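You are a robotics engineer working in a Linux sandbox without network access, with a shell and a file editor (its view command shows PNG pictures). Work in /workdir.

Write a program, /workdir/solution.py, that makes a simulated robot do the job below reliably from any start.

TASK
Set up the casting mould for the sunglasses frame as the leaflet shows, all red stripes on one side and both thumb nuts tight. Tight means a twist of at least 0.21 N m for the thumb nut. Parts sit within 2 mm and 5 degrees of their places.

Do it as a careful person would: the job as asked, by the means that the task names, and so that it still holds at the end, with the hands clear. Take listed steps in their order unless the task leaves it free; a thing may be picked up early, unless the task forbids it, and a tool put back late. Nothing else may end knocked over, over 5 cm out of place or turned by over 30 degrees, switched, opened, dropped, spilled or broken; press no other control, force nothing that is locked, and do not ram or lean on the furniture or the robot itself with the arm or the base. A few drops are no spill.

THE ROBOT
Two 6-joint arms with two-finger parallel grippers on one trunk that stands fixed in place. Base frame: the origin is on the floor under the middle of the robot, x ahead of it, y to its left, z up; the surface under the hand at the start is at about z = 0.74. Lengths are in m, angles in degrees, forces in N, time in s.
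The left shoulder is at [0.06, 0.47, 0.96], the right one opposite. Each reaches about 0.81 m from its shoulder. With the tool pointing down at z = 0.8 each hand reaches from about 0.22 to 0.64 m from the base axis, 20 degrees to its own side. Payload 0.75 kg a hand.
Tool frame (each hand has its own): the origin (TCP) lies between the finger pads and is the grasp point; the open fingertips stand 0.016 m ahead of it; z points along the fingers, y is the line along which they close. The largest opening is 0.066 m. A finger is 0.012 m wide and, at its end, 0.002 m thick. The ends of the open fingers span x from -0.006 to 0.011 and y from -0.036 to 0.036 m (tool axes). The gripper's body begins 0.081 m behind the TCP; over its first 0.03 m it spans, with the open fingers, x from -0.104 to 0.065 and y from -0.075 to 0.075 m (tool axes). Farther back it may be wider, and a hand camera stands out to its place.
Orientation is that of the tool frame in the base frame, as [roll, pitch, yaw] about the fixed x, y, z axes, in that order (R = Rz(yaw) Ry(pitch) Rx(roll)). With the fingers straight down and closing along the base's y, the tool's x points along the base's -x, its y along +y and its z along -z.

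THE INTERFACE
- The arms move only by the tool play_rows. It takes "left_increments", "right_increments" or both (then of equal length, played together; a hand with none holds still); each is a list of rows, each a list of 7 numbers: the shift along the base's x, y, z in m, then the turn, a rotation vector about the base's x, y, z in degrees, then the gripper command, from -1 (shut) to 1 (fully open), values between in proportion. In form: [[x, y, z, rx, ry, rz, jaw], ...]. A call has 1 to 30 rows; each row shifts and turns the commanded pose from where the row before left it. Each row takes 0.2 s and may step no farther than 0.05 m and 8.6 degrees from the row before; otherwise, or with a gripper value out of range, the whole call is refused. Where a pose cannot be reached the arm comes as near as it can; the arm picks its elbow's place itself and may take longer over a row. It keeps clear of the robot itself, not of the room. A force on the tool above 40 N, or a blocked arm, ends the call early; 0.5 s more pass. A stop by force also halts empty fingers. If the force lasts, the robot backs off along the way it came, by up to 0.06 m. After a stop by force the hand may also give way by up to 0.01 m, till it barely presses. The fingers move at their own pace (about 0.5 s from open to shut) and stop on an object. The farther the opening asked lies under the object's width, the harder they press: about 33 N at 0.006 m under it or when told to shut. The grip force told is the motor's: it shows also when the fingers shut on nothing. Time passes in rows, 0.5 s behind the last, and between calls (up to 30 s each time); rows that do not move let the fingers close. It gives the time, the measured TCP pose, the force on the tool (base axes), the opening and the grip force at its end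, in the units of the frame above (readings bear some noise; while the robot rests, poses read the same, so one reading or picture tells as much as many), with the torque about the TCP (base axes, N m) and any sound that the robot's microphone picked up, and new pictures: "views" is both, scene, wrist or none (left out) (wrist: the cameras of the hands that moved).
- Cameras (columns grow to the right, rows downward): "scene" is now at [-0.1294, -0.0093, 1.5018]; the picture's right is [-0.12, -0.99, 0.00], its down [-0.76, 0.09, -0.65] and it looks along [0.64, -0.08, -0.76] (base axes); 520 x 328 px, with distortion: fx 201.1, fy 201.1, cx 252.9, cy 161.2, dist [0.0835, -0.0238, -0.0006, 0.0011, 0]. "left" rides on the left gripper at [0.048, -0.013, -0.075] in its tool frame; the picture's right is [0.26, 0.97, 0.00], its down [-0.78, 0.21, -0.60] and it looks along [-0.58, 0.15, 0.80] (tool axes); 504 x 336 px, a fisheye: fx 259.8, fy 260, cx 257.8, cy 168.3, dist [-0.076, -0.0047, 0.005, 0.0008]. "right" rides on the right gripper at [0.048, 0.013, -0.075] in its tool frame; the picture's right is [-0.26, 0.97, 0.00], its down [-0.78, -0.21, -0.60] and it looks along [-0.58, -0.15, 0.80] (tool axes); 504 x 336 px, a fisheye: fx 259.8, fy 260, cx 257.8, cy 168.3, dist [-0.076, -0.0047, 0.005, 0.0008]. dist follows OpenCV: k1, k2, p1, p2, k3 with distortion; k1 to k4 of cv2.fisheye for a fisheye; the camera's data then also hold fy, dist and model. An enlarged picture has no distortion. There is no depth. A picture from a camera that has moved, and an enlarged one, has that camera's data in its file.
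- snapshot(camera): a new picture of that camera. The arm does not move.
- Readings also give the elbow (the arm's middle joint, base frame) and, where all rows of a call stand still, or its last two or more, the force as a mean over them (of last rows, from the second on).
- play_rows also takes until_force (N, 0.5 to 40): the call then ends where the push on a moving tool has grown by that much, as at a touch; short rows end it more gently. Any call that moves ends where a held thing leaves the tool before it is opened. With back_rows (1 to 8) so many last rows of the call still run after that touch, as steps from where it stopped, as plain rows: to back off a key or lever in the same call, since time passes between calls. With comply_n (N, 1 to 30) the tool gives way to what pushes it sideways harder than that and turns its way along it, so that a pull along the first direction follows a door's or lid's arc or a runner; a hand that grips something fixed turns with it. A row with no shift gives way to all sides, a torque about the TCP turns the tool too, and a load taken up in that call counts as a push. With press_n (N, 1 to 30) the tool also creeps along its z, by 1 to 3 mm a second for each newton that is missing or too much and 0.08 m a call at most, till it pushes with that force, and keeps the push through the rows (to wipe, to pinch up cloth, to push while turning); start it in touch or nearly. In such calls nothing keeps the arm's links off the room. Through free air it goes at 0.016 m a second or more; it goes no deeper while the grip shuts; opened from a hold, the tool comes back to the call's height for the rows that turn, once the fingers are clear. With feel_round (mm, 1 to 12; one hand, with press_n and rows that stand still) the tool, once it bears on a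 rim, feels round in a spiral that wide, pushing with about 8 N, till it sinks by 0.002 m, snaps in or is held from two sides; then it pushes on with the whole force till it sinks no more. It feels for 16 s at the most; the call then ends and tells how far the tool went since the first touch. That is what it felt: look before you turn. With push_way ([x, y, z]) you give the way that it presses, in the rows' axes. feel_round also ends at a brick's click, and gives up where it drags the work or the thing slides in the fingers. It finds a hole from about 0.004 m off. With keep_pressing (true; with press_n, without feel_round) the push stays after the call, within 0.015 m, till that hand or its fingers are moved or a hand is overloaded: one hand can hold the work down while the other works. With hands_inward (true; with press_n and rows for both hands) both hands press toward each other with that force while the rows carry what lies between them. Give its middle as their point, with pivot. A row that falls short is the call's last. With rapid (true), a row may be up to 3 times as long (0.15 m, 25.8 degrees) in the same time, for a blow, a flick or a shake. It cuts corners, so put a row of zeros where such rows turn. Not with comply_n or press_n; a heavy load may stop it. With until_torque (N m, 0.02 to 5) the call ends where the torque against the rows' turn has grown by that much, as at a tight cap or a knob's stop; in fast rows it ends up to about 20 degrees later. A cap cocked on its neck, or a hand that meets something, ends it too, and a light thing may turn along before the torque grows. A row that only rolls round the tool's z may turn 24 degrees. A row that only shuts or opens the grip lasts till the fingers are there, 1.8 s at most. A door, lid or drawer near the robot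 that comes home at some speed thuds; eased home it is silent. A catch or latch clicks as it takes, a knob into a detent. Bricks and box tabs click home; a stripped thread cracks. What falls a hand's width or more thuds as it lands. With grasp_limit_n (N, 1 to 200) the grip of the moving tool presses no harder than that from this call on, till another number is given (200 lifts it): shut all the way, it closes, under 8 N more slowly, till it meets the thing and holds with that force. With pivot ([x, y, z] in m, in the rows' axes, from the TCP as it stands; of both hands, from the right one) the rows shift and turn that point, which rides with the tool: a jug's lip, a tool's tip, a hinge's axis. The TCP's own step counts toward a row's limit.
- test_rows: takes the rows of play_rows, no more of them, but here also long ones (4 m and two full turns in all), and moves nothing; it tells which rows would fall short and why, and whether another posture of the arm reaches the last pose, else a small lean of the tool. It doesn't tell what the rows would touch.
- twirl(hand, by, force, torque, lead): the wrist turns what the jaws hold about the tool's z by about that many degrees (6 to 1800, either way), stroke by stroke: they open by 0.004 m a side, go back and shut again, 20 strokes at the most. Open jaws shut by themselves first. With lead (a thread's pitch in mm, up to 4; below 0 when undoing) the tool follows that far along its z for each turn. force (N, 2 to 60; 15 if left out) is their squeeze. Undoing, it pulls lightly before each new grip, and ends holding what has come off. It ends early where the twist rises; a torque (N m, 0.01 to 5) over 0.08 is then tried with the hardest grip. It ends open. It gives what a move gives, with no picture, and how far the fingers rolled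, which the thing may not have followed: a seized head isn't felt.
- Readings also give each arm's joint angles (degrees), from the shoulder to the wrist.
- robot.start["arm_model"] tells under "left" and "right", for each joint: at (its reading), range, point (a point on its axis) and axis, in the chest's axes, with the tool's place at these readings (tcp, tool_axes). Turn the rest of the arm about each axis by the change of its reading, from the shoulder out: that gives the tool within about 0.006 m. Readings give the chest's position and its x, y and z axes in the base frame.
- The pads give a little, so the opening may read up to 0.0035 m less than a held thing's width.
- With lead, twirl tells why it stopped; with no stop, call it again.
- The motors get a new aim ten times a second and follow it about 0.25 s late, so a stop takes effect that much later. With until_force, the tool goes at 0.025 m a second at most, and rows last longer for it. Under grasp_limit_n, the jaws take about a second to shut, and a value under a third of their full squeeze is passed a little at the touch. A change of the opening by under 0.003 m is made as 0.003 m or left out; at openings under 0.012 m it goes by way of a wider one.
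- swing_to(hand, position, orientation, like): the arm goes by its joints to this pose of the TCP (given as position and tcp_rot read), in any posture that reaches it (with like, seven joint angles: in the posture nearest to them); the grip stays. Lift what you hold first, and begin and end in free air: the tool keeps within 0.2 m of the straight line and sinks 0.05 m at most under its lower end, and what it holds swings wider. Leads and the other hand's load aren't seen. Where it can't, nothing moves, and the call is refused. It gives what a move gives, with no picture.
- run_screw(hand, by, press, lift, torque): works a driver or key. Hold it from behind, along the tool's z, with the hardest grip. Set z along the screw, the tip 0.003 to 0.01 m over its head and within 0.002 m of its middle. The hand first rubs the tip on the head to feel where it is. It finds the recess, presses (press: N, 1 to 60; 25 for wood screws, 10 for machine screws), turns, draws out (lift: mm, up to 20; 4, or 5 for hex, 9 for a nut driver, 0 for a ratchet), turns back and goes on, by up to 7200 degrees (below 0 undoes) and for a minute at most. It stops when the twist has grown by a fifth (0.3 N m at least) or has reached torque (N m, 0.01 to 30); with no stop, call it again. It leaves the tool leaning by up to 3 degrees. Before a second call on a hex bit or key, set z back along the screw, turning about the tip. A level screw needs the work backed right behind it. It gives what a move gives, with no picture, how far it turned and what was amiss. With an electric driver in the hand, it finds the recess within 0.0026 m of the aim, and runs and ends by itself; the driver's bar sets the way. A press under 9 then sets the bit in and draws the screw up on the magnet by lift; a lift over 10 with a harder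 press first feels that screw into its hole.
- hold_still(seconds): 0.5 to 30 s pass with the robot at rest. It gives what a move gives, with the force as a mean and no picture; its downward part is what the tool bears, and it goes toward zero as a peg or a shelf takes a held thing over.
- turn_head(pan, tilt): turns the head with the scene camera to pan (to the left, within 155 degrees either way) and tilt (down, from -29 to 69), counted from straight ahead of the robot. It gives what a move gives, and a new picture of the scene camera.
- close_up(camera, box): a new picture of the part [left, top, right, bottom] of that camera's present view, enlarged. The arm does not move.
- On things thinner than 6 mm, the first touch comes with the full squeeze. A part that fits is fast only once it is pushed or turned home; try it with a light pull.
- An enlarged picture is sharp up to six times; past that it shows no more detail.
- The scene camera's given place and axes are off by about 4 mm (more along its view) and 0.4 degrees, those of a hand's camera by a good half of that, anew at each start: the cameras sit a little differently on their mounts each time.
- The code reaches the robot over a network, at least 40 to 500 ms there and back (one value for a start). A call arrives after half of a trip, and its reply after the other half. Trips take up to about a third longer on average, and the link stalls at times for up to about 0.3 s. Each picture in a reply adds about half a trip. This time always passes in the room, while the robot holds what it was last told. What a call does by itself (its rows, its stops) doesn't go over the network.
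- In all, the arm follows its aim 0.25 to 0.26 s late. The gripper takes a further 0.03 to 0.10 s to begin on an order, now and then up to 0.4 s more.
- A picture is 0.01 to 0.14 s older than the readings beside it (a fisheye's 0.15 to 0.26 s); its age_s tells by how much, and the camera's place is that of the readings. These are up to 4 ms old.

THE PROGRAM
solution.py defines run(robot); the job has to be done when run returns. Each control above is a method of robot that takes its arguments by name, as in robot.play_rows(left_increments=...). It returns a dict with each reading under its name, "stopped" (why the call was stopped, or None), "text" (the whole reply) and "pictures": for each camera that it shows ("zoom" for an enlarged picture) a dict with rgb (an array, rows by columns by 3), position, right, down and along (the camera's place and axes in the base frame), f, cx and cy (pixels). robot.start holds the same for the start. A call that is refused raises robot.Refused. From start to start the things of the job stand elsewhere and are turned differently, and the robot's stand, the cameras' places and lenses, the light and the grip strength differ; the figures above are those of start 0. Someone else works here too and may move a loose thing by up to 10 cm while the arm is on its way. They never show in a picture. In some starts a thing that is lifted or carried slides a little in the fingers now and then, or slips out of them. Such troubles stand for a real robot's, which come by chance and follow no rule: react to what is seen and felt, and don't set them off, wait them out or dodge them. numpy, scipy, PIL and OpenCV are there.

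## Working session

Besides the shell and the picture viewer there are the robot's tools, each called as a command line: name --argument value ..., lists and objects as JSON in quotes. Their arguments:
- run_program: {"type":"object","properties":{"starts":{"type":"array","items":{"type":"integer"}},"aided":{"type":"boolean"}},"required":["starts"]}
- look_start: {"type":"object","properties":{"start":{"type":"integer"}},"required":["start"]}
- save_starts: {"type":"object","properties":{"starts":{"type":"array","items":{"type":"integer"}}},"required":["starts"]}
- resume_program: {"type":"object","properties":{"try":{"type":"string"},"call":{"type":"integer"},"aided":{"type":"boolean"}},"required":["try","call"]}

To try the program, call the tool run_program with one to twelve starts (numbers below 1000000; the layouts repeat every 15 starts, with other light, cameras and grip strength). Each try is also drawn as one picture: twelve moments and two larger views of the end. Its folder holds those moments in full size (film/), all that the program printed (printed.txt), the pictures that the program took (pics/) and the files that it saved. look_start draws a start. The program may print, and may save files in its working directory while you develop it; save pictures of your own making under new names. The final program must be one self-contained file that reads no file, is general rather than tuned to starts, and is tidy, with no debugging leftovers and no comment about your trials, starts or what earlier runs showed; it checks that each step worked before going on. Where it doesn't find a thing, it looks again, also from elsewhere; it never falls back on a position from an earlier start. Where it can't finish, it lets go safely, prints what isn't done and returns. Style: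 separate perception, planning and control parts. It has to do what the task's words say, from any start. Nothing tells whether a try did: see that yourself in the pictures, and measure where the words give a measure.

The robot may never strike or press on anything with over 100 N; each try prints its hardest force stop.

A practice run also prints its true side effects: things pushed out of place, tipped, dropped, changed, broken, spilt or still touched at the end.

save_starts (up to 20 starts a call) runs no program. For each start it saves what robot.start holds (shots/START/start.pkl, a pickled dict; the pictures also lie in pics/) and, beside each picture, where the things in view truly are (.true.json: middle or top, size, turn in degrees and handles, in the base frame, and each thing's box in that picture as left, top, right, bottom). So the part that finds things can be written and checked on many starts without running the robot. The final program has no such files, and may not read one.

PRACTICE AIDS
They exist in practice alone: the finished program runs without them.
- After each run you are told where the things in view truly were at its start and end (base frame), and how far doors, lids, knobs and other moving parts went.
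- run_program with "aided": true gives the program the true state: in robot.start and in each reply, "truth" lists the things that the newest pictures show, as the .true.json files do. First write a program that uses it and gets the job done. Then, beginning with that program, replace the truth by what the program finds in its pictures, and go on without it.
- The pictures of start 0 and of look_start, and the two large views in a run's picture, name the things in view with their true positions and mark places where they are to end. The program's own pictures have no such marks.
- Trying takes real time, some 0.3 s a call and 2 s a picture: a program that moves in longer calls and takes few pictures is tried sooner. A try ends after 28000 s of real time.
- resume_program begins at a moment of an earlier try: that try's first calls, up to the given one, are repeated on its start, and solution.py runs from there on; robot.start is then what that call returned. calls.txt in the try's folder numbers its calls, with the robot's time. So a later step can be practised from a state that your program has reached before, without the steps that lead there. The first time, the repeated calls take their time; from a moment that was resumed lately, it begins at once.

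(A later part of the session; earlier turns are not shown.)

run_program --starts '[0,4,5,7,9,12]' --aided true

```text
start 0: the program ran to its end; ended at 2312 s after 1289 calls; force stops 2, the hardest at 40 N; side effects: none; picture: runs/031_start0/film.png
truly, at the start (base frame, m): cavity plate middle [0.435, 0.284, 0.766], turned -105.0 degrees; cover plate middle [0.529, 0.258, 0.765], turned -105.0 degrees; clamp bar middle [0.606, 0.237, 0.763], turned -105.0 degrees; blue lens core middle [0.607, -0.424, 0.763], turned 152.0 degrees; yellow lens core middle [0.407, -0.251, 0.763], turned -90.0 degrees; nose core middle [0.569, -0.207, 0.763], turned 34.0 degrees; hinge insert middle [0.464, -0.223, 0.756], turned -90.0 degrees; guide pin middle [0.464, -0.305, 0.756], turned -90.0 degrees; thick washer middle [0.521, -0.233, 0.761], turned -90.0 degrees; hinge insert middle [0.367, -0.288, 0.751], turned -149.0 degrees; guide pin middle [0.366, -0.247, 0.751], turned -177.0 degrees; thick washer middle [0.521, -0.289, 0.761], turned -90.0 degrees; vent riser middle [0.45, -0.459, 0.762], turned -7.0 degrees; pouring funnel middle [0.587, -0.325, 0.767], turned -90.0 degrees; thumb nut middle [0.547, -0.384, 0.759], turned 96.0 degrees; thumb nut middle [0.45, -0.344, 0.759], turned -130.0 degrees
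truly, at the end (base frame, m): cavity plate middle [0.402, -0.024, 0.761], turned -93.0 degrees; cover plate middle [0.402, -0.024, 0.774], turned -94.0 degrees; clamp bar middle [0.402, -0.023, 0.784], turned -94.0 degrees; blue lens core middle [0.404, 0.011, 0.769], turned -93.0 degrees; yellow lens core middle [0.4, -0.058, 0.769], turned -93.0 degrees; nose core middle [0.393, -0.023, 0.769], turned -94.0 degrees; hinge insert middle [0.408, -0.092, 0.77], turned -93.0 degrees; guide pin middle [0.377, -0.104, 0.769], turned 133.0 degrees; thick washer middle [0.396, -0.12, 0.791], turned -154.0 degrees; guide pin middle [0.427, 0.057, 0.769], turned 74.0 degrees; thick washer middle [0.408, 0.074, 0.79], turned 95.0 degrees; vent riser middle [0.45, -0.459, 0.762], turned -7.0 degrees; pouring funnel middle [0.585, -0.325, 0.767], turned -90.0 degrees; thumb nut middle [0.545, -0.384, 0.759], turned 96.0 degrees; thumb nut middle [0.408, 0.074, 0.8], turned 93.0 degrees; right mould parts board middle [0.497, -0.325, 0.751], turned -90.0 degrees

start 4: the program ran to its end; ended at 4496 s after 2283 calls; force stops 1, the hardest at 40 N; side effects: none; picture: runs/031_start4/film.png
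truly, at the start (base frame, m): cavity plate middle [0.385, 0.23, 0.766], turned -79.0 degrees; cover plate middle [0.481, 0.248, 0.765], turned -79.0 degrees; clamp bar middle [0.559, 0.262, 0.763], turned -79.0 degrees; blue lens core middle [0.328, -0.384, 0.763], turned -33.0 degrees; yellow lens core middle [0.328, -0.248, 0.763], turned 110.0 degrees; nose core middle [0.427, -0.344, 0.763], turned -124.0 degrees; hinge insert middle [0.478, -0.454, 0.751], turned -88.0 degrees; guide pin middle [0.319, -0.308, 0.751], turned -27.0 degrees; core pin middle [0.409, -0.191, 0.754], turned -17.0 degrees; thick washer middle [0.471, -0.233, 0.761], turned -90.0 degrees; hinge insert middle [0.514, -0.19, 0.751], turned -13.0 degrees; core pin middle [0.347, -0.456, 0.754], turned -44.0 degrees; thick washer middle [0.471, -0.289, 0.761], turned -90.0 degrees; vent riser middle [0.597, -0.338, 0.746], turned -90.0 degrees; pouring funnel middle [0.537, -0.325, 0.767], turned -90.0 degrees; thumb nut middle [0.426, -0.266, 0.759], turned -29.0 degrees
truly, at the end (base frame, m): cavity plate middle [0.411, -0.075, 0.761], turned -82.0 degrees; cover plate middle [0.411, -0.074, 0.774], turned -82.0 degrees; clamp bar middle [0.411, -0.075, 0.784], turned -82.0 degrees; blue lens core middle [0.406, -0.041, 0.769], turned -82.0 degrees; yellow lens core middle [0.416, -0.109, 0.769], turned -82.0 degrees; nose core middle [0.402, -0.076, 0.769], turned -82.0 degrees; guide pin middle [0.403, -0.159, 0.769], turned -94.0 degrees; thick washer middle [0.398, 0.022, 0.79], turned 112.0 degrees; vent riser middle [0.385, -0.009, 0.795], turned 39.0 degrees; hinge insert middle [0.413, -0.006, 0.769], turned 98.0 degrees; guide pin middle [0.42, 0.009, 0.769], turned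 177.0 degrees; thick washer middle [0.425, -0.17, 0.79], turned 25.0 degrees; vent riser middle [0.405, -0.144, 0.795], turned 168.0 degrees; pouring funnel middle [0.43, -0.071, 0.795], turned -139.0 degrees; thumb nut middle [0.425, -0.17, 0.8], turned -173.0 degrees; thumb nut middle [0.398, 0.022, 0.8], turned 88.0 degrees

start 5: the program ran to its end; ended at 4004 s after 2046 calls; force stops 3, the hardest at 40 N; side effects: none; picture: runs/031_start5/film.png
truly, at the start (base frame, m): cavity plate middle [0.424, 0.258, 0.766], turned -100.0 degrees; cover plate middle [0.519, 0.242, 0.765], turned -100.0 degrees; clamp bar middle [0.598, 0.228, 0.763], turned -100.0 degrees; blue lens core middle [0.364, -0.425, 0.76], turned 65.0 degrees; yellow lens core middle [0.405, -0.236, 0.763], turned 31.0 degrees; nose core middle [0.499, -0.481, 0.747], turned 152.0 degrees; hinge insert middle [0.365, -0.325, 0.751], turned -17.0 degrees; core pin middle [0.464, -0.387, 0.759], turned -90.0 degrees; thick washer middle [0.521, -0.233, 0.761], turned -90.0 degrees; vent riser middle [0.554, -0.19, 0.762], turned -87.0 degrees; hinge insert middle [0.486, -0.191, 0.751], turned -115.0 degrees; core pin middle [0.558, -0.457, 0.754], turned 21.0 degrees; vent riser middle [0.587, -0.403, 0.767], turned -90.0 degrees; pouring funnel middle [0.633, -0.313, 0.762], turned -157.0 degrees; thumb nut middle [0.634, -0.388, 0.752], turned -115.0 degrees; thumb nut middle [0.517, -0.375, 0.759], turned 10.0 degrees
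truly, at the end (base frame, m): cavity plate middle [0.385, 0.004, 0.761], turned -83.0 degrees; cover plate middle [0.386, 0.004, 0.774], turned -83.0 degrees; clamp bar middle [0.385, 0.005, 0.784], turned -83.0 degrees; blue lens core middle [0.381, 0.038, 0.769], turned -83.0 degrees; yellow lens core middle [0.389, -0.03, 0.769], turned -83.0 degrees; nose core middle [0.377, 0.003, 0.769], turned 97.0 degrees; thick washer middle [0.397, -0.091, 0.79], turned -7.0 degrees; vent riser middle [0.378, -0.065, 0.795], turned -63.0 degrees; hinge insert middle [0.388, 0.074, 0.769], turned 97.0 degrees; guide pin middle [0.395, 0.088, 0.769], turned 131.0 degrees; thick washer middle [0.374, 0.101, 0.79], turned 106.0 degrees; vent riser middle [0.361, 0.07, 0.795], turned 27.0 degrees; pouring funnel middle [0.404, 0.007, 0.795], turned -122.0 degrees; thumb nut middle [0.397, -0.091, 0.8], turned 157.0 degrees; thumb nut middle [0.374, 0.101, 0.8], turned -153.0 degrees; right mould parts board middle [0.5, -0.325, 0.751], turned -90.0 degrees

start 7: the program ran to its end; ended at 5899 s after 3101 calls; force stops 2, the hardest at 40 N; side effects: none; picture: runs/031_start7/film.png
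truly, at the start (base frame, m): cavity plate middle [0.446, 0.26, 0.766], turned -81.0 degrees; cover plate middle [0.542, 0.274, 0.765], turned -81.0 degrees; clamp bar middle [0.621, 0.286, 0.763], turned -81.0 degrees; blue lens core middle [0.5, -0.463, 0.758], turned 180.0 degrees; yellow lens core middle [0.41, -0.311, 0.763], turned 82.0 degrees; nose core middle [0.649, -0.252, 0.747], turned -77.0 degrees; hinge insert middle [0.366, -0.446, 0.751], turned 76.0 degrees; guide pin middle [0.367, -0.285, 0.751], turned -19.0 degrees; core pin middle [0.464, -0.387, 0.759], turned -90.0 degrees; thick washer middle [0.521, -0.233, 0.761], turned -90.0 degrees; vent riser middle [0.647, -0.402, 0.746], turned -84.0 degrees; hinge insert middle [0.464, -0.264, 0.756], turned -90.0 degrees; guide pin middle [0.464, -0.346, 0.756], turned -90.0 degrees; core pin middle [0.497, -0.193, 0.754], turned -99.0 degrees; thick washer middle [0.521, -0.289, 0.761], turned -90.0 degrees; vent riser middle [0.587, -0.403, 0.767], turned -90.0 degrees
truly, at the end (base frame, m): cavity plate middle [0.373, -0.107, 0.767], turned -93.0 degrees; cover plate middle [0.373, -0.106, 0.78], turned -93.0 degrees; clamp bar middle [0.372, -0.105, 0.79], turned -93.0 degrees; blue lens core middle [0.375, -0.072, 0.773], turned -93.0 degrees; yellow lens core middle [0.371, -0.141, 0.777], turned -93.0 degrees; nose core middle [0.364, -0.106, 0.775], turned 86.0 degrees; thick washer middle [0.367, -0.203, 0.801], turned 100.0 degrees; hinge insert middle [0.387, -0.04, 0.771], turned 86.0 degrees; guide pin middle [0.398, -0.026, 0.771], turned 126.0 degrees; thick washer middle [0.378, -0.008, 0.791], turned 50.0 degrees; vent riser middle [0.187, -0.053, 0.052], turned -55.0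 degrees; pouring funnel middle [0.433, -0.135, 0.752], turned -17.0 degrees; thumb nut middle [0.378, -0.008, 0.801], turned -145.0 degrees; thumb nut middle [0.367, -0.201, 0.811], turned -104.0 degrees; right mould parts board middle [0.509, -0.342, 0.751], turned -87.0 degrees; left mould parts board middle [0.53, 0.272, 0.749], turned -81.0 degrees

start 9: the program ran to its end; ended at 4910 s after 2306 calls; force stops 7, the hardest at 40 N; side effects: none; picture: runs/031_start9/film.png
truly, at the start (base frame, m): cavity plate middle [0.434, 0.229, 0.766], turned -66.0 degrees; cover plate middle [0.522, 0.269, 0.765], turned -66.0 degrees; clamp bar middle [0.595, 0.301, 0.763], turned -66.0 degrees; blue lens core middle [0.407, -0.399, 0.763], turned -90.0 degrees; yellow lens core middle [0.392, -0.212, 0.763], turned 48.0 degrees; nose core middle [0.389, -0.471, 0.747], turned 150.0 degrees; hinge insert middle [0.367, -0.264, 0.751], turned -107.0 degrees; core pin middle [0.364, -0.347, 0.754], turned -83.0 degrees; thick washer middle [0.521, -0.233, 0.761], turned -90.0 degrees; vent riser middle [0.573, -0.184, 0.746], turned 129.0 degrees; guide pin middle [0.468, -0.457, 0.751], turned 133.0 degrees; thick washer middle [0.521, -0.289, 0.761], turned -90.0 degrees; vent riser middle [0.527, -0.473, 0.746], turned 179.0 degrees; pouring funnel middle [0.631, -0.247, 0.762], turned 63.0 degrees; thumb nut middle [0.633, -0.377, 0.752], turned -134.0 degrees; thumb nut middle [0.529, -0.376, 0.759], turned 8.0 degrees
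truly, at the end (base frame, m): cavity plate middle [0.393, -0.05, 0.761], turned -77.0 degrees; cover plate middle [0.393, -0.05, 0.774], turned -77.0 degrees; clamp bar middle [0.393, -0.05, 0.784], turned -77.0 degrees; blue lens core middle [0.385, -0.016, 0.769], turned -77.0 degrees; yellow lens core middle [0.401, -0.083, 0.769], turned -77.0 degrees; nose core middle [0.385, -0.052, 0.769], turned 103.0 degrees; hinge insert middle [0.388, 0.019, 0.769], turned 103.0 degrees; thick washer middle [0.415, -0.144, 0.79], turned -130.0 degrees; vent riser middle [0.392, -0.12, 0.795], turned -38.0 degrees; thick washer middle [0.371, 0.045, 0.79], turned 112.0 degrees; vent riser middle [0.361, 0.013, 0.795], turned -75.0 degrees; pouring funnel middle [0.41, -0.046, 0.795], turned 126.0 degrees; thumb nut middle [0.415, -0.144, 0.8], turned -31.0 degrees; thumb nut middle [0.371, 0.045, 0.8], turned -104.0 degrees; right mould parts board middle [0.499, -0.325, 0.751], turned -90.0 degrees; left mould parts board middle [0.517, 0.265, 0.749], turned -64.0 degrees

start 12: the program ran to its end; ended at 4860 s after 2579 calls; force stops 6, the hardest at 40 N; side effects: none; picture: runs/031_start12/film.png
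truly, at the start (base frame, m): cavity plate middle [0.504, 0.232, 0.766], turned -101.0 degrees; cover plate middle [0.599, 0.212, 0.765], turned -101.0 degrees; clamp bar middle [0.678, 0.197, 0.763], turned -101.0 degrees; blue lens core middle [0.457, -0.449, 0.763], turned -90.0 degrees; yellow lens core middle [0.462, -0.315, 0.763], turned -176.0 degrees; nose core middle [0.501, -0.228, 0.75], turned 140.0 degrees; vent riser middle [0.637, -0.297, 0.767], turned -90.0 degrees; thick washer middle [0.571, -0.339, 0.761], turned -90.0 degrees; vent riser middle [0.681, -0.499, 0.762], turned 101.0 degrees; pouring funnel middle [0.557, -0.524, 0.752], turned -6.0 degrees; thumb nut middle [0.633, -0.456, 0.759], turned -110.0 degrees; thumb nut middle [0.413, -0.389, 0.75], turned 91.0 degrees; bolster plate middle [0.579, -0.095, 0.775], turned -90.0 degrees; right mould parts board middle [0.549, -0.375, 0.751], turned -90.0 degrees; left mould parts board middle [0.588, 0.215, 0.749], turned -101.0 degrees
truly, at the end (base frame, m): cavity plate middle [0.399, -0.043, 0.761], turned -78.0 degrees; cover plate middle [0.399, -0.043, 0.774], turned -78.0 degrees; clamp bar middle [0.399, -0.042, 0.784], turned -78.0 degrees; blue lens core middle [0.392, -0.009, 0.769], turned -78.0 degrees; yellow lens core middle [0.405, -0.076, 0.769], turned -79.0 degrees; nose core middle [0.39, -0.044, 0.769], turned 102.0 degrees; thick washer middle [0.379, 0.052, 0.79], turned -140.0 degrees; vent riser middle [0.369, 0.02, 0.795], turned -52.0 degrees; hinge insert middle [0.396, 0.026, 0.769], turned -78.0 degrees; guide pin middle [0.401, 0.041, 0.769], turned 113.0 degrees; vent riser middle [0.396, -0.113, 0.795], turned -42.0 degrees; pouring funnel middle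 [0.417, -0.039, 0.795], turned -118.0 degrees; thumb nut middle [0.379, 0.053, 0.8], turned -2.0 degrees; thumb nut middle [0.419, -0.137, 0.8], turned 149.0 degrees; right mould parts board middle [0.55, -0.375, 0.751], turned -90.0 degrees
```

```bash
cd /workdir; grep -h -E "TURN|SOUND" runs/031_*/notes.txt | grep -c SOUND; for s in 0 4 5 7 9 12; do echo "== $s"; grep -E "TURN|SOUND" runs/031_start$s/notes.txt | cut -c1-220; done
```

```text
1
== 0
[1069|2017|2967|200] TURN deep left g 33.0 w25.5 dz-0.1 0.17 0.19 0.24 | yaw 134 129 124 121
[1102|2066|3142|204] TURN deep left g 32.5 w26.5 dz0.2 0.28 0.33 0.33 | yaw 123 119 115 113
[1142|2113|3237|205] TURN back left g 32.9 w26.5 dz-0.4 -0.21 -0.23 -0.05 -0.14 -0.10 -0.03 -0.02 -0.01 -0.07 | yaw 113 115 122 129 136 143 151 158 165 168
[1169|2127|3312|206] TURN fore left g None w26.5 dz-0.4 0.01 0.00 0.05 0.16 0.12 0.22 0.29 0.35 0.40 0.47 0.30 0.19 0.23 | yaw 168 161 155 147 140 133 126 120 114 109 105 103 103 103
[1199|2168|3403|207] TURN deep2 left g 32.7 w26.5 dz-0.0 0.34 0.20 0.25 0.40 0.32 0.13 0.26 0.35 0.21 0.34 0.44 0.22 0.31 | yaw 103 99
[1216|2197|3448|209] TURN deepfast left g 32.9 w26.5 dz-0.1 0.19 | yaw 99 98
== 4
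[995|2229|3137|184] TURN deep left g 32.8 w26.4 dz-0.1 0.15 0.25 0.32 | yaw 116 115 113 111
[1031|2280|3262|186] TURN back left g 32.5 w26.5 dz0.4 -0.24 -0.17 -0.07 -0.08 -0.01 -0.01 -0.06 -0.06 -0.08 | yaw 111 117 125 131 138 146 153 160 167 170
[1058|2301|3370|186] TURN fore left g None w26.5 dz-0.1 0.06 0.04 0.10 0.06 0.07 0.10 0.17 0.30 0.43 0.44 0.34 0.23 0.15 | yaw 170 163 156 149 142 135 128 121 114 108 104 102 102 102
[1119|2409|3563|195] TURN deep left g 32.7 w26.8 dz-0.3 0.22 0.21 0.28 | yaw 98 98 98 98
[1155|2460|3690|196] TURN back left g 33.4 w26.5 dz0.1 -0.27 -0.26 -0.13 -0.12 -0.08 -0.05 -0.08 0.01 -0.11 | yaw 98 101 108 115 123 130 137 144 151 155
[1182|2480|3844|196] TURN fore left g None w26.5 dz-0.7 0.00 0.03 0.05 0.12 0.18 0.24 0.31 0.37 0.24 0.46 0.44 0.42 0.44 | yaw 155 148 141 134 126 120 113 107 103 99 93 89 88 87
[1472|3127|5383|258] TURN deep right g 33.0 w26.1 dz1.1 0.09 0.42 0.33 0.39 0.47 0.55 0.51 0.28 0.33 0.32 0.30 0.16 -0.02 | yaw -112 -117 -119 -119 -122 -128 -134 -139 -140 -139 -139 -139 -140 -140
[1501|3179|5514|261] TURN deep2 right g 33.0 w26.4 dz-0.0 0.26 0.30 0.41 0.26 0.13 0.24 0.21 0.21 0.28 0.33 0.21 0.35 0.12 | yaw -141 -142
[1518|3212|5607|263] TURN deepfast right g 33.0 w25.1 dz0.2 0.26 | yaw -143 -155
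[1577|3300|5849|269] TURN deep right g 32.9 w26.4 dz-0.3 0.23 0.22 0.41 0.22 0.15 0.35 0.30 0.28 0.43 0.41 0.31 0.37 0.48 | yaw -158 -158 -158 -158 -158 -159 -159 -159 -159 -159 -159 -159 -159 -159
[1610|3357|5970|270] TURN deep2 right g 33.1 w26.7 dz0.3 0.26 0.40 0.33 0.34 0.32 0.40 0.20 0.39 0.40 0.30 0.37 0.34 0.39 | yaw -160 -161
[1627|3390|6020|272] TURN deepfast right g 32.8 w26.7 dz0.0 0.32 | yaw -161 -161
[1763|3581|6714|283] TURN deep right g 32.9 w26.7 dz0.3 0.17 0.33 0.20 0.24 0.46 0.30 0.12 0.37 0.26 0.26 0.47 0.36 0.32 | yaw -171 -171 -171 -171 -171 -171 -172 -172 -172 -172 -172 -172 -172 -172
[1795|3637|6835|285] TURN deep2 right g 32.8 w26.7 dz0.2 0.32 0.15 0.48 0.26 0.24 0.36 0.34 0.27 0.43 0.36 0.18 0.38 0.43 | yaw -172 -172
[1813|3672|6886|287] TURN deepfast right g 33.3 w26.7 dz1.6 0.10 | yaw -172 -172
[1894|3777|7161|294] TURN deep right g 33.4 w26.7 dz0.2 0.14 0.35 0.24 0.12 0.45 0.30 0.11 0.39 0.44 0.26 0.37 0.44 0.38 | yaw -172 -172 -172 -172 -172 -173 -173 -173 -173 -173 -173 -173 -173 -173
[1924|3829|7282|296] TURN deep2 right g 33.2 w26.7 dz0.1 0.29 0.28 0.40 0.41 0.31 0.44 0.31 0.21 0.33 0.28 0.23 0.42 0.41 | yaw -173 -173
[1941|3861|7387|297] TURN deepfast right g 33.0 w25.4 dz-1.4 0.48 | yaw -173 -175
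[2055|4022|7812|309] TURN deep right g 32.6 w26.8 dz0.3 0.16 0.29 0.33 0.23 0.33 0.33 0.15 0.32 0.33 0.25 0.31 0.47 0.41 | yaw -172 -172 -172 -172 -172 -172 -172 -172 -172 -172 -172 -172 -172 -173
== 5
[1065|2275|3169|186] TURN deep left g 32.8 w26.7 dz-0.0 0.21 0.29 0.42 | yaw -125 -125 -126 -126
[1105|2328|3314|188] TURN back left g 32.9 w26.5 dz-0.7 -0.25 -0.22 -0.15 -0.11 -0.07 -0.06 -0.02 0.03 -0.07 | yaw -126 -126 -120 -112 -105 -98 -91 -84 -77 -73
[1132|2348|3473|188] TURN fore left g None w24.9 dz0.1 0.04 0.03 0.06 0.43 0.40 0.39 0.39 0.48 0.46 0.49 0.63 0.86 0.74 | yaw -73 -80 -88 -94 -100 -107 -114 -121 -128 -135 -142 -148 -153 -155
[1162|2403|3696|192] TURN deep left g 33.2 w26.5 dz0.2 0.21 0.33 0.40 | yaw -153 -153 -154 -154
[1198|2450|3824|193] TURN back left g 33.3 w26.7 dz0.3 -0.19 -0.24 -0.25 -0.20 -0.39 -0.27 -0.22 -0.30 -0.40 | yaw -154 -154 -154 -154 -153 -153 -152 -152 -152 -151
[1225|2470|3941|194] TURN fore left g None w26.5 dz-0.4 0.31 0.36 0.23 0.21 0.32 0.29 0.27 0.46 0.36 0.18 0.41 0.40 0.24 | yaw -151 -151 -152 -152 -152 -152 -152 -152 -152 -153 -153 -153 -153 -153
[1275|2554|4121|198] TURN deep left g 32.7 w25.1 dz-0.2 0.31 0.51 0.57 | yaw -157 -157 -157 -160
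[1313|2616|4377|205] TURN deep left g 32.7 w26.5 dz-0.5 0.14 0.39 0.44 | yaw -157 -157 -158 -160
[1580|3233|5687|249] TURN deep right g 33.1 w26.5 dz0.8 0.37 0.34 0.34 0.47 0.52 0.42 0.27 0.52 0.39 0.14 0.43 0.43 0.39 | yaw -139 -145 -148 -149 -151 -155 -155 -155 -155 -156 -156 -156 -156 -157
[1610|3278|5813|252] TURN deep2 right g 33.4 w26.7 dz0.2 0.27 0.41 0.37 0.32 0.44 0.41 0.27 0.34 0.32 0.28 0.34 0.40 0.34 | yaw -157 -159
[1666|3359|6124|258] TURN deep right g 32.9 w26.3 dz0.7 0.28 0.56 0.40 0.42 0.50 0.37 0.76 0.69 0.33 0.24 0.21 -0.03 0.08 | yaw -157 -157 -157 -158 -158 -159 -165 -168 -170 -170 -170 -170 -170 -170
[1709|3412|6273|261] TURN deep right g 32.8 w26.5 dz0.2 0.50 0.31 0.21 0.45 0.38 0.32 0.43 0.33 0.22 0.30 0.40 0.26 0.18 | yaw -170 -170 -170 -170 -171 -171 -171 -171 -172 -172 -172 -172 -173 -173
[1819|3557|6978|271] TURN deep right g 32.9 w25.3 dz-0.7 1.02 1.39 1.42 0.98 0.82 0.62 0.42 0.22 0.34 0.19 0.00 0.17 -0.01 | yaw -180 -180 176 170 163 159 158 157 157 157 157 157 158 158
[1849|3603|7085|273] TURN deep2 right g 33.3 w26.6 dz0.6 0.35 0.38 0.31 0.47 0.42 0.24 0.34 0.36 0.29 0.30 0.37 0.21 0.21 | yaw 158 158
[1867|3635|7135|275] TURN deepfast right g 33.8 w26.6 dz0.3 0.26 | yaw 158 158
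[1883|3669|7206|277] TURN deeplong right g 32.7 w26.6 dz0.7 0.18 0.26 | yaw 158 157
[1907|3708|7305|279] TURN across right g 32.9 w24.2 dz-0.8 0.32 0.15 0.34 0.26 0.22 0.30 0.38 | yaw 158 157
== 7
[937|1890|2891|172] TURN deep left g 27.0 w26.6 dz0.0 0.35 0.40 0.40 | yaw -115 -119 -122 -123
[974|1931|2982|174] TURN back left g 26.9 w26.6 dz-0.1 -0.34 -0.25 -0.36 -0.25 -0.15 -0.08 0.01 -0.10 -0.07 | yaw -123 -123 -123 -119 -111 -104 -97 -90 -83 -79
[1001|1946|3065|174] TURN fore left g None w26.6 dz-0.5 0.04 0.06 0.09 0.15 0.27 0.38 0.29 0.29 0.29 0.39 0.40 0.21 0.23 | yaw -79 -86 -93 -100 -106 -112 -118 -122 -122 -122 -122 -124 -124 -124
[1030|1984|3163|176] TURN deep2 left g 27.3 w26.6 dz-0.7 0.32 0.27 0.25 0.36 0.28 0.20 0.31 0.43 0.33 0.35 0.31 0.33 0.19 | yaw -124 -126
[1047|2014|3208|178] TURN deepfast left g 27.0 w26.6 dz-1.1 0.43 | yaw -126 -128
[1093|2090|3311|182] TURN deep left g 27.2 w26.6 dz0.2 0.21 0.29 0.40 | yaw -123 -124 -124 -125
[1133|2133|3403|184] TURN back left g 27.0 w26.6 dz0.3 -0.31 -0.29 -0.13 -0.22 -0.10 -0.07 -0.10 -0.14 -0.06 | yaw -126 -126 -120 -113 -106 -99 -91 -85 -78 -74
[1160|2148|3484|184] TURN fore left g None w26.6 dz-0.5 0.02 0.02 0.10 0.17 0.14 0.32 0.27 0.47 0.34 0.31 0.43 0.37 0.31 | yaw -74 -80 -88 -95 -102 -109 -115 -122 -127 -128 -128 -128 -130 -130
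[1190|2187|3578|185] TURN deep2 left g 26.6 w26.9 dz-0.5 0.17 0.30 0.28 0.28 0.39 0.34 0.20 0.28 0.36 0.27 0.31 0.36 0.34 | yaw -131 -133
[1230|2253|3686|190] TURN deep left g 26.9 w26.6 dz0.2 0.26 0.23 0.22 | yaw -139 -139 -140 -140
[1268|2296|3794|192] TURN back left g 27.2 w26.6 dz-0.0 -0.36 -0.29 -0.16 -0.21 -0.12 -0.13 -0.04 -0.02 -0.03 | yaw -140 -139 -132 -125 -118 -110 -103 -96 -89 -85
[1295|2311|3908|192] TURN fore left g None w26.6 dz-1.4 0.05 0.04 0.09 0.21 0.22 0.25 0.40 0.39 0.38 0.62 0.68 0.88 1.01 | yaw -85 -92 -99 -105 -111 -117 -122 -128 -132 -133 -135 -139 -142 -144
[1327|2362|4168|196] TURN deep left g 27.2 w26.6 dz-0.4 0.26 0.26 0.30 | yaw -143 -144 -144 -144
[1364|2402|4275|198] TURN back left g 27.0 w26.6 dz0.3 -0.31 -0.30 -0.22 -0.33 -0.21 -0.30 -0.33 -0.31 -0.40 | yaw -144 -144 -144 -143 -143 -143 -142 -142 -137 -133
[1391|2417|4374|198] TURN fore left g None w26.9 dz-0.7 0.19 0.31 0.27 0.25 0.39 0.37 0.30 0.30 0.39 0.25 0.34 0.42 0.35 | yaw -133 -133 -134 -135 -136 -136 -137 -138 -138 -138 -139 -139 -139 -139
[1423|2460|4484|200] TURN deep2 left g 26.7 w26.9 dz-0.6 0.29 0.20 0.40 0.22 0.28 0.49 0.28 0.27 0.41 0.29 0.27 0.45 0.38 | yaw -139 -142
[1440|2489|4532|202] TURN deepfast left g 26.4 w26.9 dz-0.7 0.41 | yaw -142 -143
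[1461|2532|4610|203] TURN deeplong left g 27.3 w26.6 dz0.5 0.38 0.22 | yaw -142 -144
[1487|2571|4685|204] TURN across left g 27.4 w24.9 dz-1.4 0.33 0.27 0.41 0.44 0.32 0.31 0.28 | yaw -144 -145
[1689|3014|5646|223] TURN deep right g 26.9 w25.5 dz-0.2 0.30 0.21 0.15 0.34 0.27 0.26 0.32 0.36 0.24 0.19 0.24 0.32 0.25 | yaw -60 -64 -65 -65 -65 -65 -66 -67 -69 -69 -69 -70 -70 -70
[1722|3062|5812|226] TURN deep2 right g 26.9 w26.6 dz0.9 0.44 0.43 0.29 0.26 0.44 0.34 0.35 0.49 0.34 0.20 0.32 0.36 0.23 | yaw -71 -83
[1781|3135|5995|230] TURN deep right g 27.1 w26.9 dz0.7 0.12 0.32 0.23 0.22 0.35 0.32 0.22 0.18 0.33 0.22 0.27 0.38 0.30 | yaw -98 -98 -98 -98 -98 -98 -98 -98 -98 -98 -98 -98 -99 -99
[1809|3176|6088|232] TURN deep2 right g 27.1 w26.6 dz1.4 0.32 0.31 0.40 0.31 0.32 0.34 0.24 0.35 0.41 0.36 0.23 0.22 0.27 | yaw -99 -99
[1868|3248|6345|236] TURN deep right g 27.5 w25.5 dz-0.3 0.41 0.20 0.47 0.29 0.24 0.37 0.37 0.15 0.22 0.32 0.23 0.47 0.60 | yaw -99 -99 -100 -100 -101 -101 -101 -101 -101 -101 -101 -101 -101 -102
[1939|3335|6697|243] TURN deep right g 27.0 w26.6 dz-1.0 0.44 0.18 0.23 0.13 0.19 0.30 0.28 0.25 0.16 0.34 0.24 0.30 0.46 | yaw -103 -103 -103 -103 -104 -104 -104 -104 -104 -104 -104 -104 -104 -104
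[2299|4045|8104|319] SOUND ['heard: thud, thud, thud']
== 9
[1016|2356|3247|195] TURN deep left g 28.3 w25.3 dz-0.2 0.28 0.24 0.31 | yaw -63 -66 -70 -72
[1060|2437|3496|203] TURN deep left g 28.0 w26.6 dz0.1 0.17 0.27 0.24 | yaw -70 -75 -81 -83
[1098|2496|3688|204] TURN back left g 27.6 w25.2 dz-0.3 -0.21 -0.18 -0.15 -0.06 -0.04 -0.04 0.00 -0.05 -0.06 | yaw -83 -77 -70 -64 -57 -50 -43 -36 -29 -25
[1125|2522|3912|205] TURN fore left g None w25.0 dz0.1 0.03 0.04 0.03 0.05 0.27 0.33 0.33 0.30 0.43 0.49 0.49 0.51 0.43 | yaw -25 -33 -39 -47 -54 -60 -67 -74 -81 -88 -94 -99 -102 -102
[1154|2585|4216|209] TURN deep left g 28.3 w26.4 dz-0.2 0.23 0.29 0.31 | yaw -101 -101 -101 -101
[1192|2644|4383|210] TURN back left g 27.9 w26.8 dz0.4 -0.11 -0.33 -0.25 -0.16 -0.28 -0.28 -0.16 -0.11 -0.27 | yaw -101 -101 -101 -101 -100 -100 -99 -99 -99 -99
[1219|2670|4576|210] TURN fore left g None w26.6 dz-1.5 0.33 0.25 0.17 0.29 0.38 0.28 0.38 0.46 0.21 0.40 0.56 0.71 0.64 | yaw -99 -99 -99 -99 -99 -99 -99 -99 -100 -100 -102 -104 -109 -111
[1248|2725|4776|213] TURN deep2 left g 28.4 w26.5 dz-0.4 0.18 0.34 0.27 0.17 0.19 0.25 0.24 0.24 0.38 0.13 0.27 0.26 0.14 | yaw -110 -113
[1267|2765|4843|216] TURN deepfast left g 27.8 w26.5 dz-0.8 0.14 | yaw -113 -115
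[1323|2878|5083|225] TURN deep left g 28.1 w25.3 dz-0.1 0.37 0.29 0.48 | yaw -121 -121 -121 -121
[1369|2962|5360|233] TURN deep left g 28.1 w26.5 dz-0.2 0.27 0.24 0.25 | yaw -119 -119 -119 -119
[1404|3017|5505|234] TURN back left g 27.8 w26.6 dz0.4 -0.32 -0.31 -0.20 -0.33 -0.21 -0.21 -0.18 -0.22 -0.21 | yaw -119 -119 -119 -118 -118 -118 -117 -117 -117 -117
[1431|3044|5659|235] TURN fore left g None w26.5 dz-1.4 0.21 0.26 0.32 0.25 0.15 0.34 0.26 0.23 0.40 0.17 0.10 0.32 0.32 | yaw -117 -117 -117 -117 -117 -117 -117 -117 -117 -117 -117 -117 -117 -117
[1460|3094|5828|236] TURN deep2 left g 28.2 w26.5 dz-0.8 0.17 0.24 0.30 0.12 0.21 0.15 0.49 0.27 0.43 0.47 0.40 0.54 0.47 | yaw -117 -120
[1744|3824|7440|279] TURN deep right g 28.0 w26.6 dz1.2 0.32 0.25 0.13 0.19 0.27 0.21 0.19 0.40 0.26 0.08 0.23 0.25 0.19 | yaw -10 -13 -15 -16 -16 -16 -16 -17 -17 -17 -18 -18 -18 -18
[1815|3943|7934|284] TURN deep right g 27.7 w25.3 dz1.4 0.31 0.55 0.54 0.60 0.51 0.25 0.49 0.41 0.35 0.09 0.11 -0.02 -0.01 | yaw -18 -19 -20 -25 -29 -30 -30 -30 -30 -31 -30 -30 -29 -29
[1888|4065|8401|291] TURN deep right g 28.3 w26.7 dz0.4 0.23 0.21 0.19 0.25 0.24 0.15 0.22 0.32 0.22 0.26 0.32 0.18 0.16 | yaw -29 -29 -29 -29 -29 -30 -30 -30 -30 -30 -30 -30 -30 -30
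[1958|4179|8815|297] TURN deep right g 28.4 w26.7 dz0.9 0.17 0.24 0.22 0.29 0.35 0.14 0.14 0.38 0.26 0.15 0.38 0.34 0.24 | yaw -30 -30 -31 -31 -31 -31 -31 -31 -31 -31 -31 -31 -31 -31
[1987|4234|8951|299] TURN deep2 right g 28.1 w26.6 dz-0.3 0.23 0.25 0.26 0.26 0.22 0.15 0.38 0.27 0.20 0.23 0.28 0.16 0.33 | yaw -31 -32
[2006|4273|9013|301] TURN deepfast right g 27.9 w26.6 dz0.1 -0.07 | yaw -32 -31
[2048|4334|9214|304] TURN deep right g 28.1 w26.7 dz1.0 0.26 0.30 0.12 0.18 0.31 0.19 0.07 0.29 0.23 0.10 0.41 0.30 0.11 | yaw -31 -31 -31 -31 -31 -31 -31 -31 -31 -32 -32 -32 -32 -32
== 12
[1228|2633|3603|205] TURN deep left g 28.1 w25.3 dz-0.2 0.35 0.35 0.38 | yaw 19 14 8 6
[1265|2694|3797|214] TURN deep left g 28.0 w26.8 dz-0.6 0.24 0.33 0.30 | yaw 11 11 10 8
[1293|2741|3933|217] TURN deep left g 27.7 w27.0 dz-0.0 0.08 0.13 0.26 | yaw 11 10 10 10
[1328|2785|4081|219] TURN back left g 27.9 w26.6 dz-0.9 -0.27 -0.18 -0.19 -0.10 -0.06 -0.07 -0.04 0.00 -0.03 | yaw 10 12 19 26 34 41 48 55 62 66
[1355|2804|4256|219] TURN fore left g None w25.1 dz0.2 0.00 0.04 0.08 0.15 0.24 0.33 0.29 0.30 0.43 0.46 0.49 0.48 0.38 | yaw 66 60 53 46 40 33 26 19 13 8 2 -2 -4 -3
[1384|2856|4495|222] TURN deep left g 27.2 w25.8 dz-0.2 0.46 0.39 0.28 | yaw -3 -3 -3 -4
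[1420|2912|4720|226] TURN deep left g 28.1 w26.6 dz0.1 0.29 0.21 0.24 | yaw -3 -3 -3 -3
[1454|2956|4842|228] TURN back left g 28.0 w26.8 dz0.3 -0.03 -0.22 -0.21 -0.14 -0.22 -0.16 -0.16 -0.18 -0.18 | yaw -3 -3 -3 -3 -3 -2 -2 -2 -2 -1
[1499|3010|5029|231] TURN deep left g 27.7 w25.3 dz0.0 0.46 0.42 0.44 | yaw -7 -7 -9 -9
[1539|3076|5164|239] TURN deep left g 27.8 w26.6 dz0.1 0.16 0.25 0.28 | yaw -5 -5 -5 -5
[1784|3613|6373|259] TURN deep right g 28.3 w25.3 dz-0.6 0.40 0.43 0.50 0.53 0.47 0.34 0.37 0.47 0.41 0.21 0.30 0.21 0.21 | yaw None None -169 -175 180 176 176 175 173 173 173 172 172 172
[1851|3700|6580|263] TURN deep right g 28.2 w26.4 dz-0.2 0.27 0.37 0.20 0.20 0.32 0.19 0.13 0.31 0.23 0.12 0.27 0.22 0.13 | yaw 171 171 170 170 170 170 170 170 170 170 169 169 169 169
[1883|3748|6754|265] TURN deep2 right g 28.0 w26.6 dz-1.2 0.30 0.29 0.30 0.49 0.37 0.24 0.45 0.43 0.23 0.36 0.43 0.08 0.06 | yaw None 167
[1976|3875|7133|274] TURN deep right g 27.9 w25.3 dz-0.3 0.47 0.56 0.56 0.37 0.31 0.38 0.34 0.26 0.46 0.38 0.06 0.19 0.22 | yaw 166 165 165 165 164 165 165 164 164 164 163 163 163 163
[2006|3920|7341|276] TURN deep2 right g 27.5 w25.6 dz-0.6 0.37 0.54 0.43 0.35 0.47 0.38 0.18 0.42 0.40 0.21 0.34 0.18 0.23 | yaw None 160
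[2025|3955|7448|278] TURN deepfast right g 27.8 w25.6 dz-0.3 0.21 | yaw None 158
[2128|4095|7974|286] TURN deep right g 28.0 w25.3 dz0.0 0.55 0.45 0.43 0.49 0.33 0.32 0.37 0.37 0.26 0.31 0.14 0.32 0.24 | yaw 154 154 154 154 154 153 153 153 152 152 152 152 151 151
[2157|4139|8222|288] TURN deep2 right g 27.9 w26.2 dz-0.1 0.33 0.32 0.54 0.38 0.15 0.45 0.37 0.30 0.28 0.14 0.23 0.14 0.15 | yaw None 150
[2239|4241|8514|295] TURN deep right g 28.2 w26.6 dz0.4 0.33 0.17 0.13 0.32 0.29 0.06 0.15 0.28 0.20 0.29 0.32 0.26 0.26 | yaw 150 150 150 150 150 150 150 150 150 150 150 150 150 150
[2354|4393|9220|305] TURN deep right g 27.6 w25.6 dz-0.5 0.53 0.67 0.56 0.38 0.46 0.34 0.22 0.45 0.56 0.40 0.35 0.35 0.17 | yaw None None 148 148 148 148 147 147 147 147 147 146 146 146
[2383|4437|9347|307] TURN deep2 right g 27.6 w26.8 dz-0.1 0.12 0.21 0.39 0.25 0.26 0.43 0.28 0.13 0.22 0.22 0.18 0.35 0.31 | yaw None 146
[2400|4468|9440|308] TURN deepfast right g 27.5 w25.3 dz-0.2 0.10 | yaw None 144
```

```bash
cd /workdir; cat dev/ov.sh; dev/ov.sh 031 | cut -c1-200
```

```text
#!/bin/bash
# ov.sh RUN : overview of troubles
for d in /workdir/runs/$(printf %03d $1)_start*; do echo "== $(basename $d) $(grep -E '\] +step ' $d/notes.txt | tail -1 | cut -c1-60) $(tail -1 $d/notes.txt|cut -c1-40)"; grep -E "${2:-TROUBLE|FAIL|STOPPED|SOUND|aside|DONE}" $d/notes.txt | sed -E 's/^\[([0-9]+)\|[0-9|]+\] */\1 /; s/ +/ /g' | cut -c1-${W:-150}; done
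== 025_start0 [1084|2107|3205|167]   step  18 riser [1130|2199|3295|179] end
332 STOPPED play_rows stopped in row 7 (right hand): the held thing left the tool; the commanded pose is now the measured one
332 TROUBLE the right arm was stopped: stopped in row 7 (right hand): the held thing left the tool; the commanded pose is now the measured one
869 STOPPED play_rows stopped in row 18 (left hand): the held thing left the tool; the commanded pose is now the measured one
995 STOPPED play_rows stopped in row 14 (right hand): the held thing left the tool; the commanded pose is now the measured one
1031 TROUBLE the funnel does not go into its place
1130 DONE
== 025_start11 [685|1445|1621|113]   step  11 clamp bar [685|1445|1621|113] end
86 aside riser right cost 1.80 w12 final True lean 21>20 q [ 55. 59. 54. 9. 48. 148.] end [401. 95. 746.]
101 aside riser right cost 1.52 w12 final True lean 69>21 q [ 56. 58. 56. 10. 46. 148.] end [401. 95. 746.]
685 FAIL __init__:1140 < stops:1239 < plan_move:1248 < plan:1725 < fetch:2001 < advance:2062 < persist:2084 < assemble:2098 < body:2119 ValueError('ma
== 025_start3 [700|1340|1531|119]   step  11 clamp bar [700|1340|1532|119] end
581 TROUBLE the hinge insert does not sit right
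601 STOPPED play_rows stopped in row 2 (left hand): the force on the tool passed its limit at 40 N (the readings are from after the stop); the command
601 TROUBLE the left arm was stopped: stopped in row 2 (left hand): the force on the tool passed its limit at 40 N (the readings are from after the st
700 FAIL __init__:1140 < stops:1239 < plan_move:1248 < plan:1725 < fetch:2001 < advance:2062 < persist:2084 < assemble:2098 < body:2119 ValueError('ma
== 025_start4 [939|2246|3613|139]   step  18 riser [986|2343|3704|148] end
185 STOPPED play_rows stopped in row 6 (left hand): the held thing left the tool; the commanded pose is now the measured one
185 TROUBLE the left arm was stopped: stopped in row 6 (left hand): the held thing left the tool; the commanded pose is now the measured one
324 TROUBLE the fingers missed the washer
563 STOPPED play_rows stopped in row 15 (left hand): the held thing left the tool; the commanded pose is now the measured one
702 STOPPED play_rows stopped in row 16 (right hand): the held thing left the tool; the commanded pose is now the measured one
738 TROUBLE the funnel does not go into its place
745 TROUBLE the mould is not where it was
754 aside funnel right cost 0.90 w34 final True lean 1>1 q [ 39. 57. 47. 2. 75. 142.] end [ 507. -100. 740.]
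841 TROUBLE the riser does not go into its place
861 TROUBLE the riser does not go into its place
864 aside riser right cost 0.76 w12 final True lean 8>8 q [ 41. 51. 63. -4. 61. -140.] end [ 502. -108. 740.]
986 DONE
== 025_start7 [743|1571|2679|118]   step  18 riser [792|1667|2755|126] end
469 STOPPED play_rows stopped in row 13 (left hand): the held thing left the tool; the commanded pose is now the measured one
496 TROUBLE the mould is not where it was
620 STOPPED play_rows stopped in row 20 (right hand): the held thing left the tool; the commanded pose is now the measured one
656 TROUBLE the funnel does not go into its place
792 DONE
```

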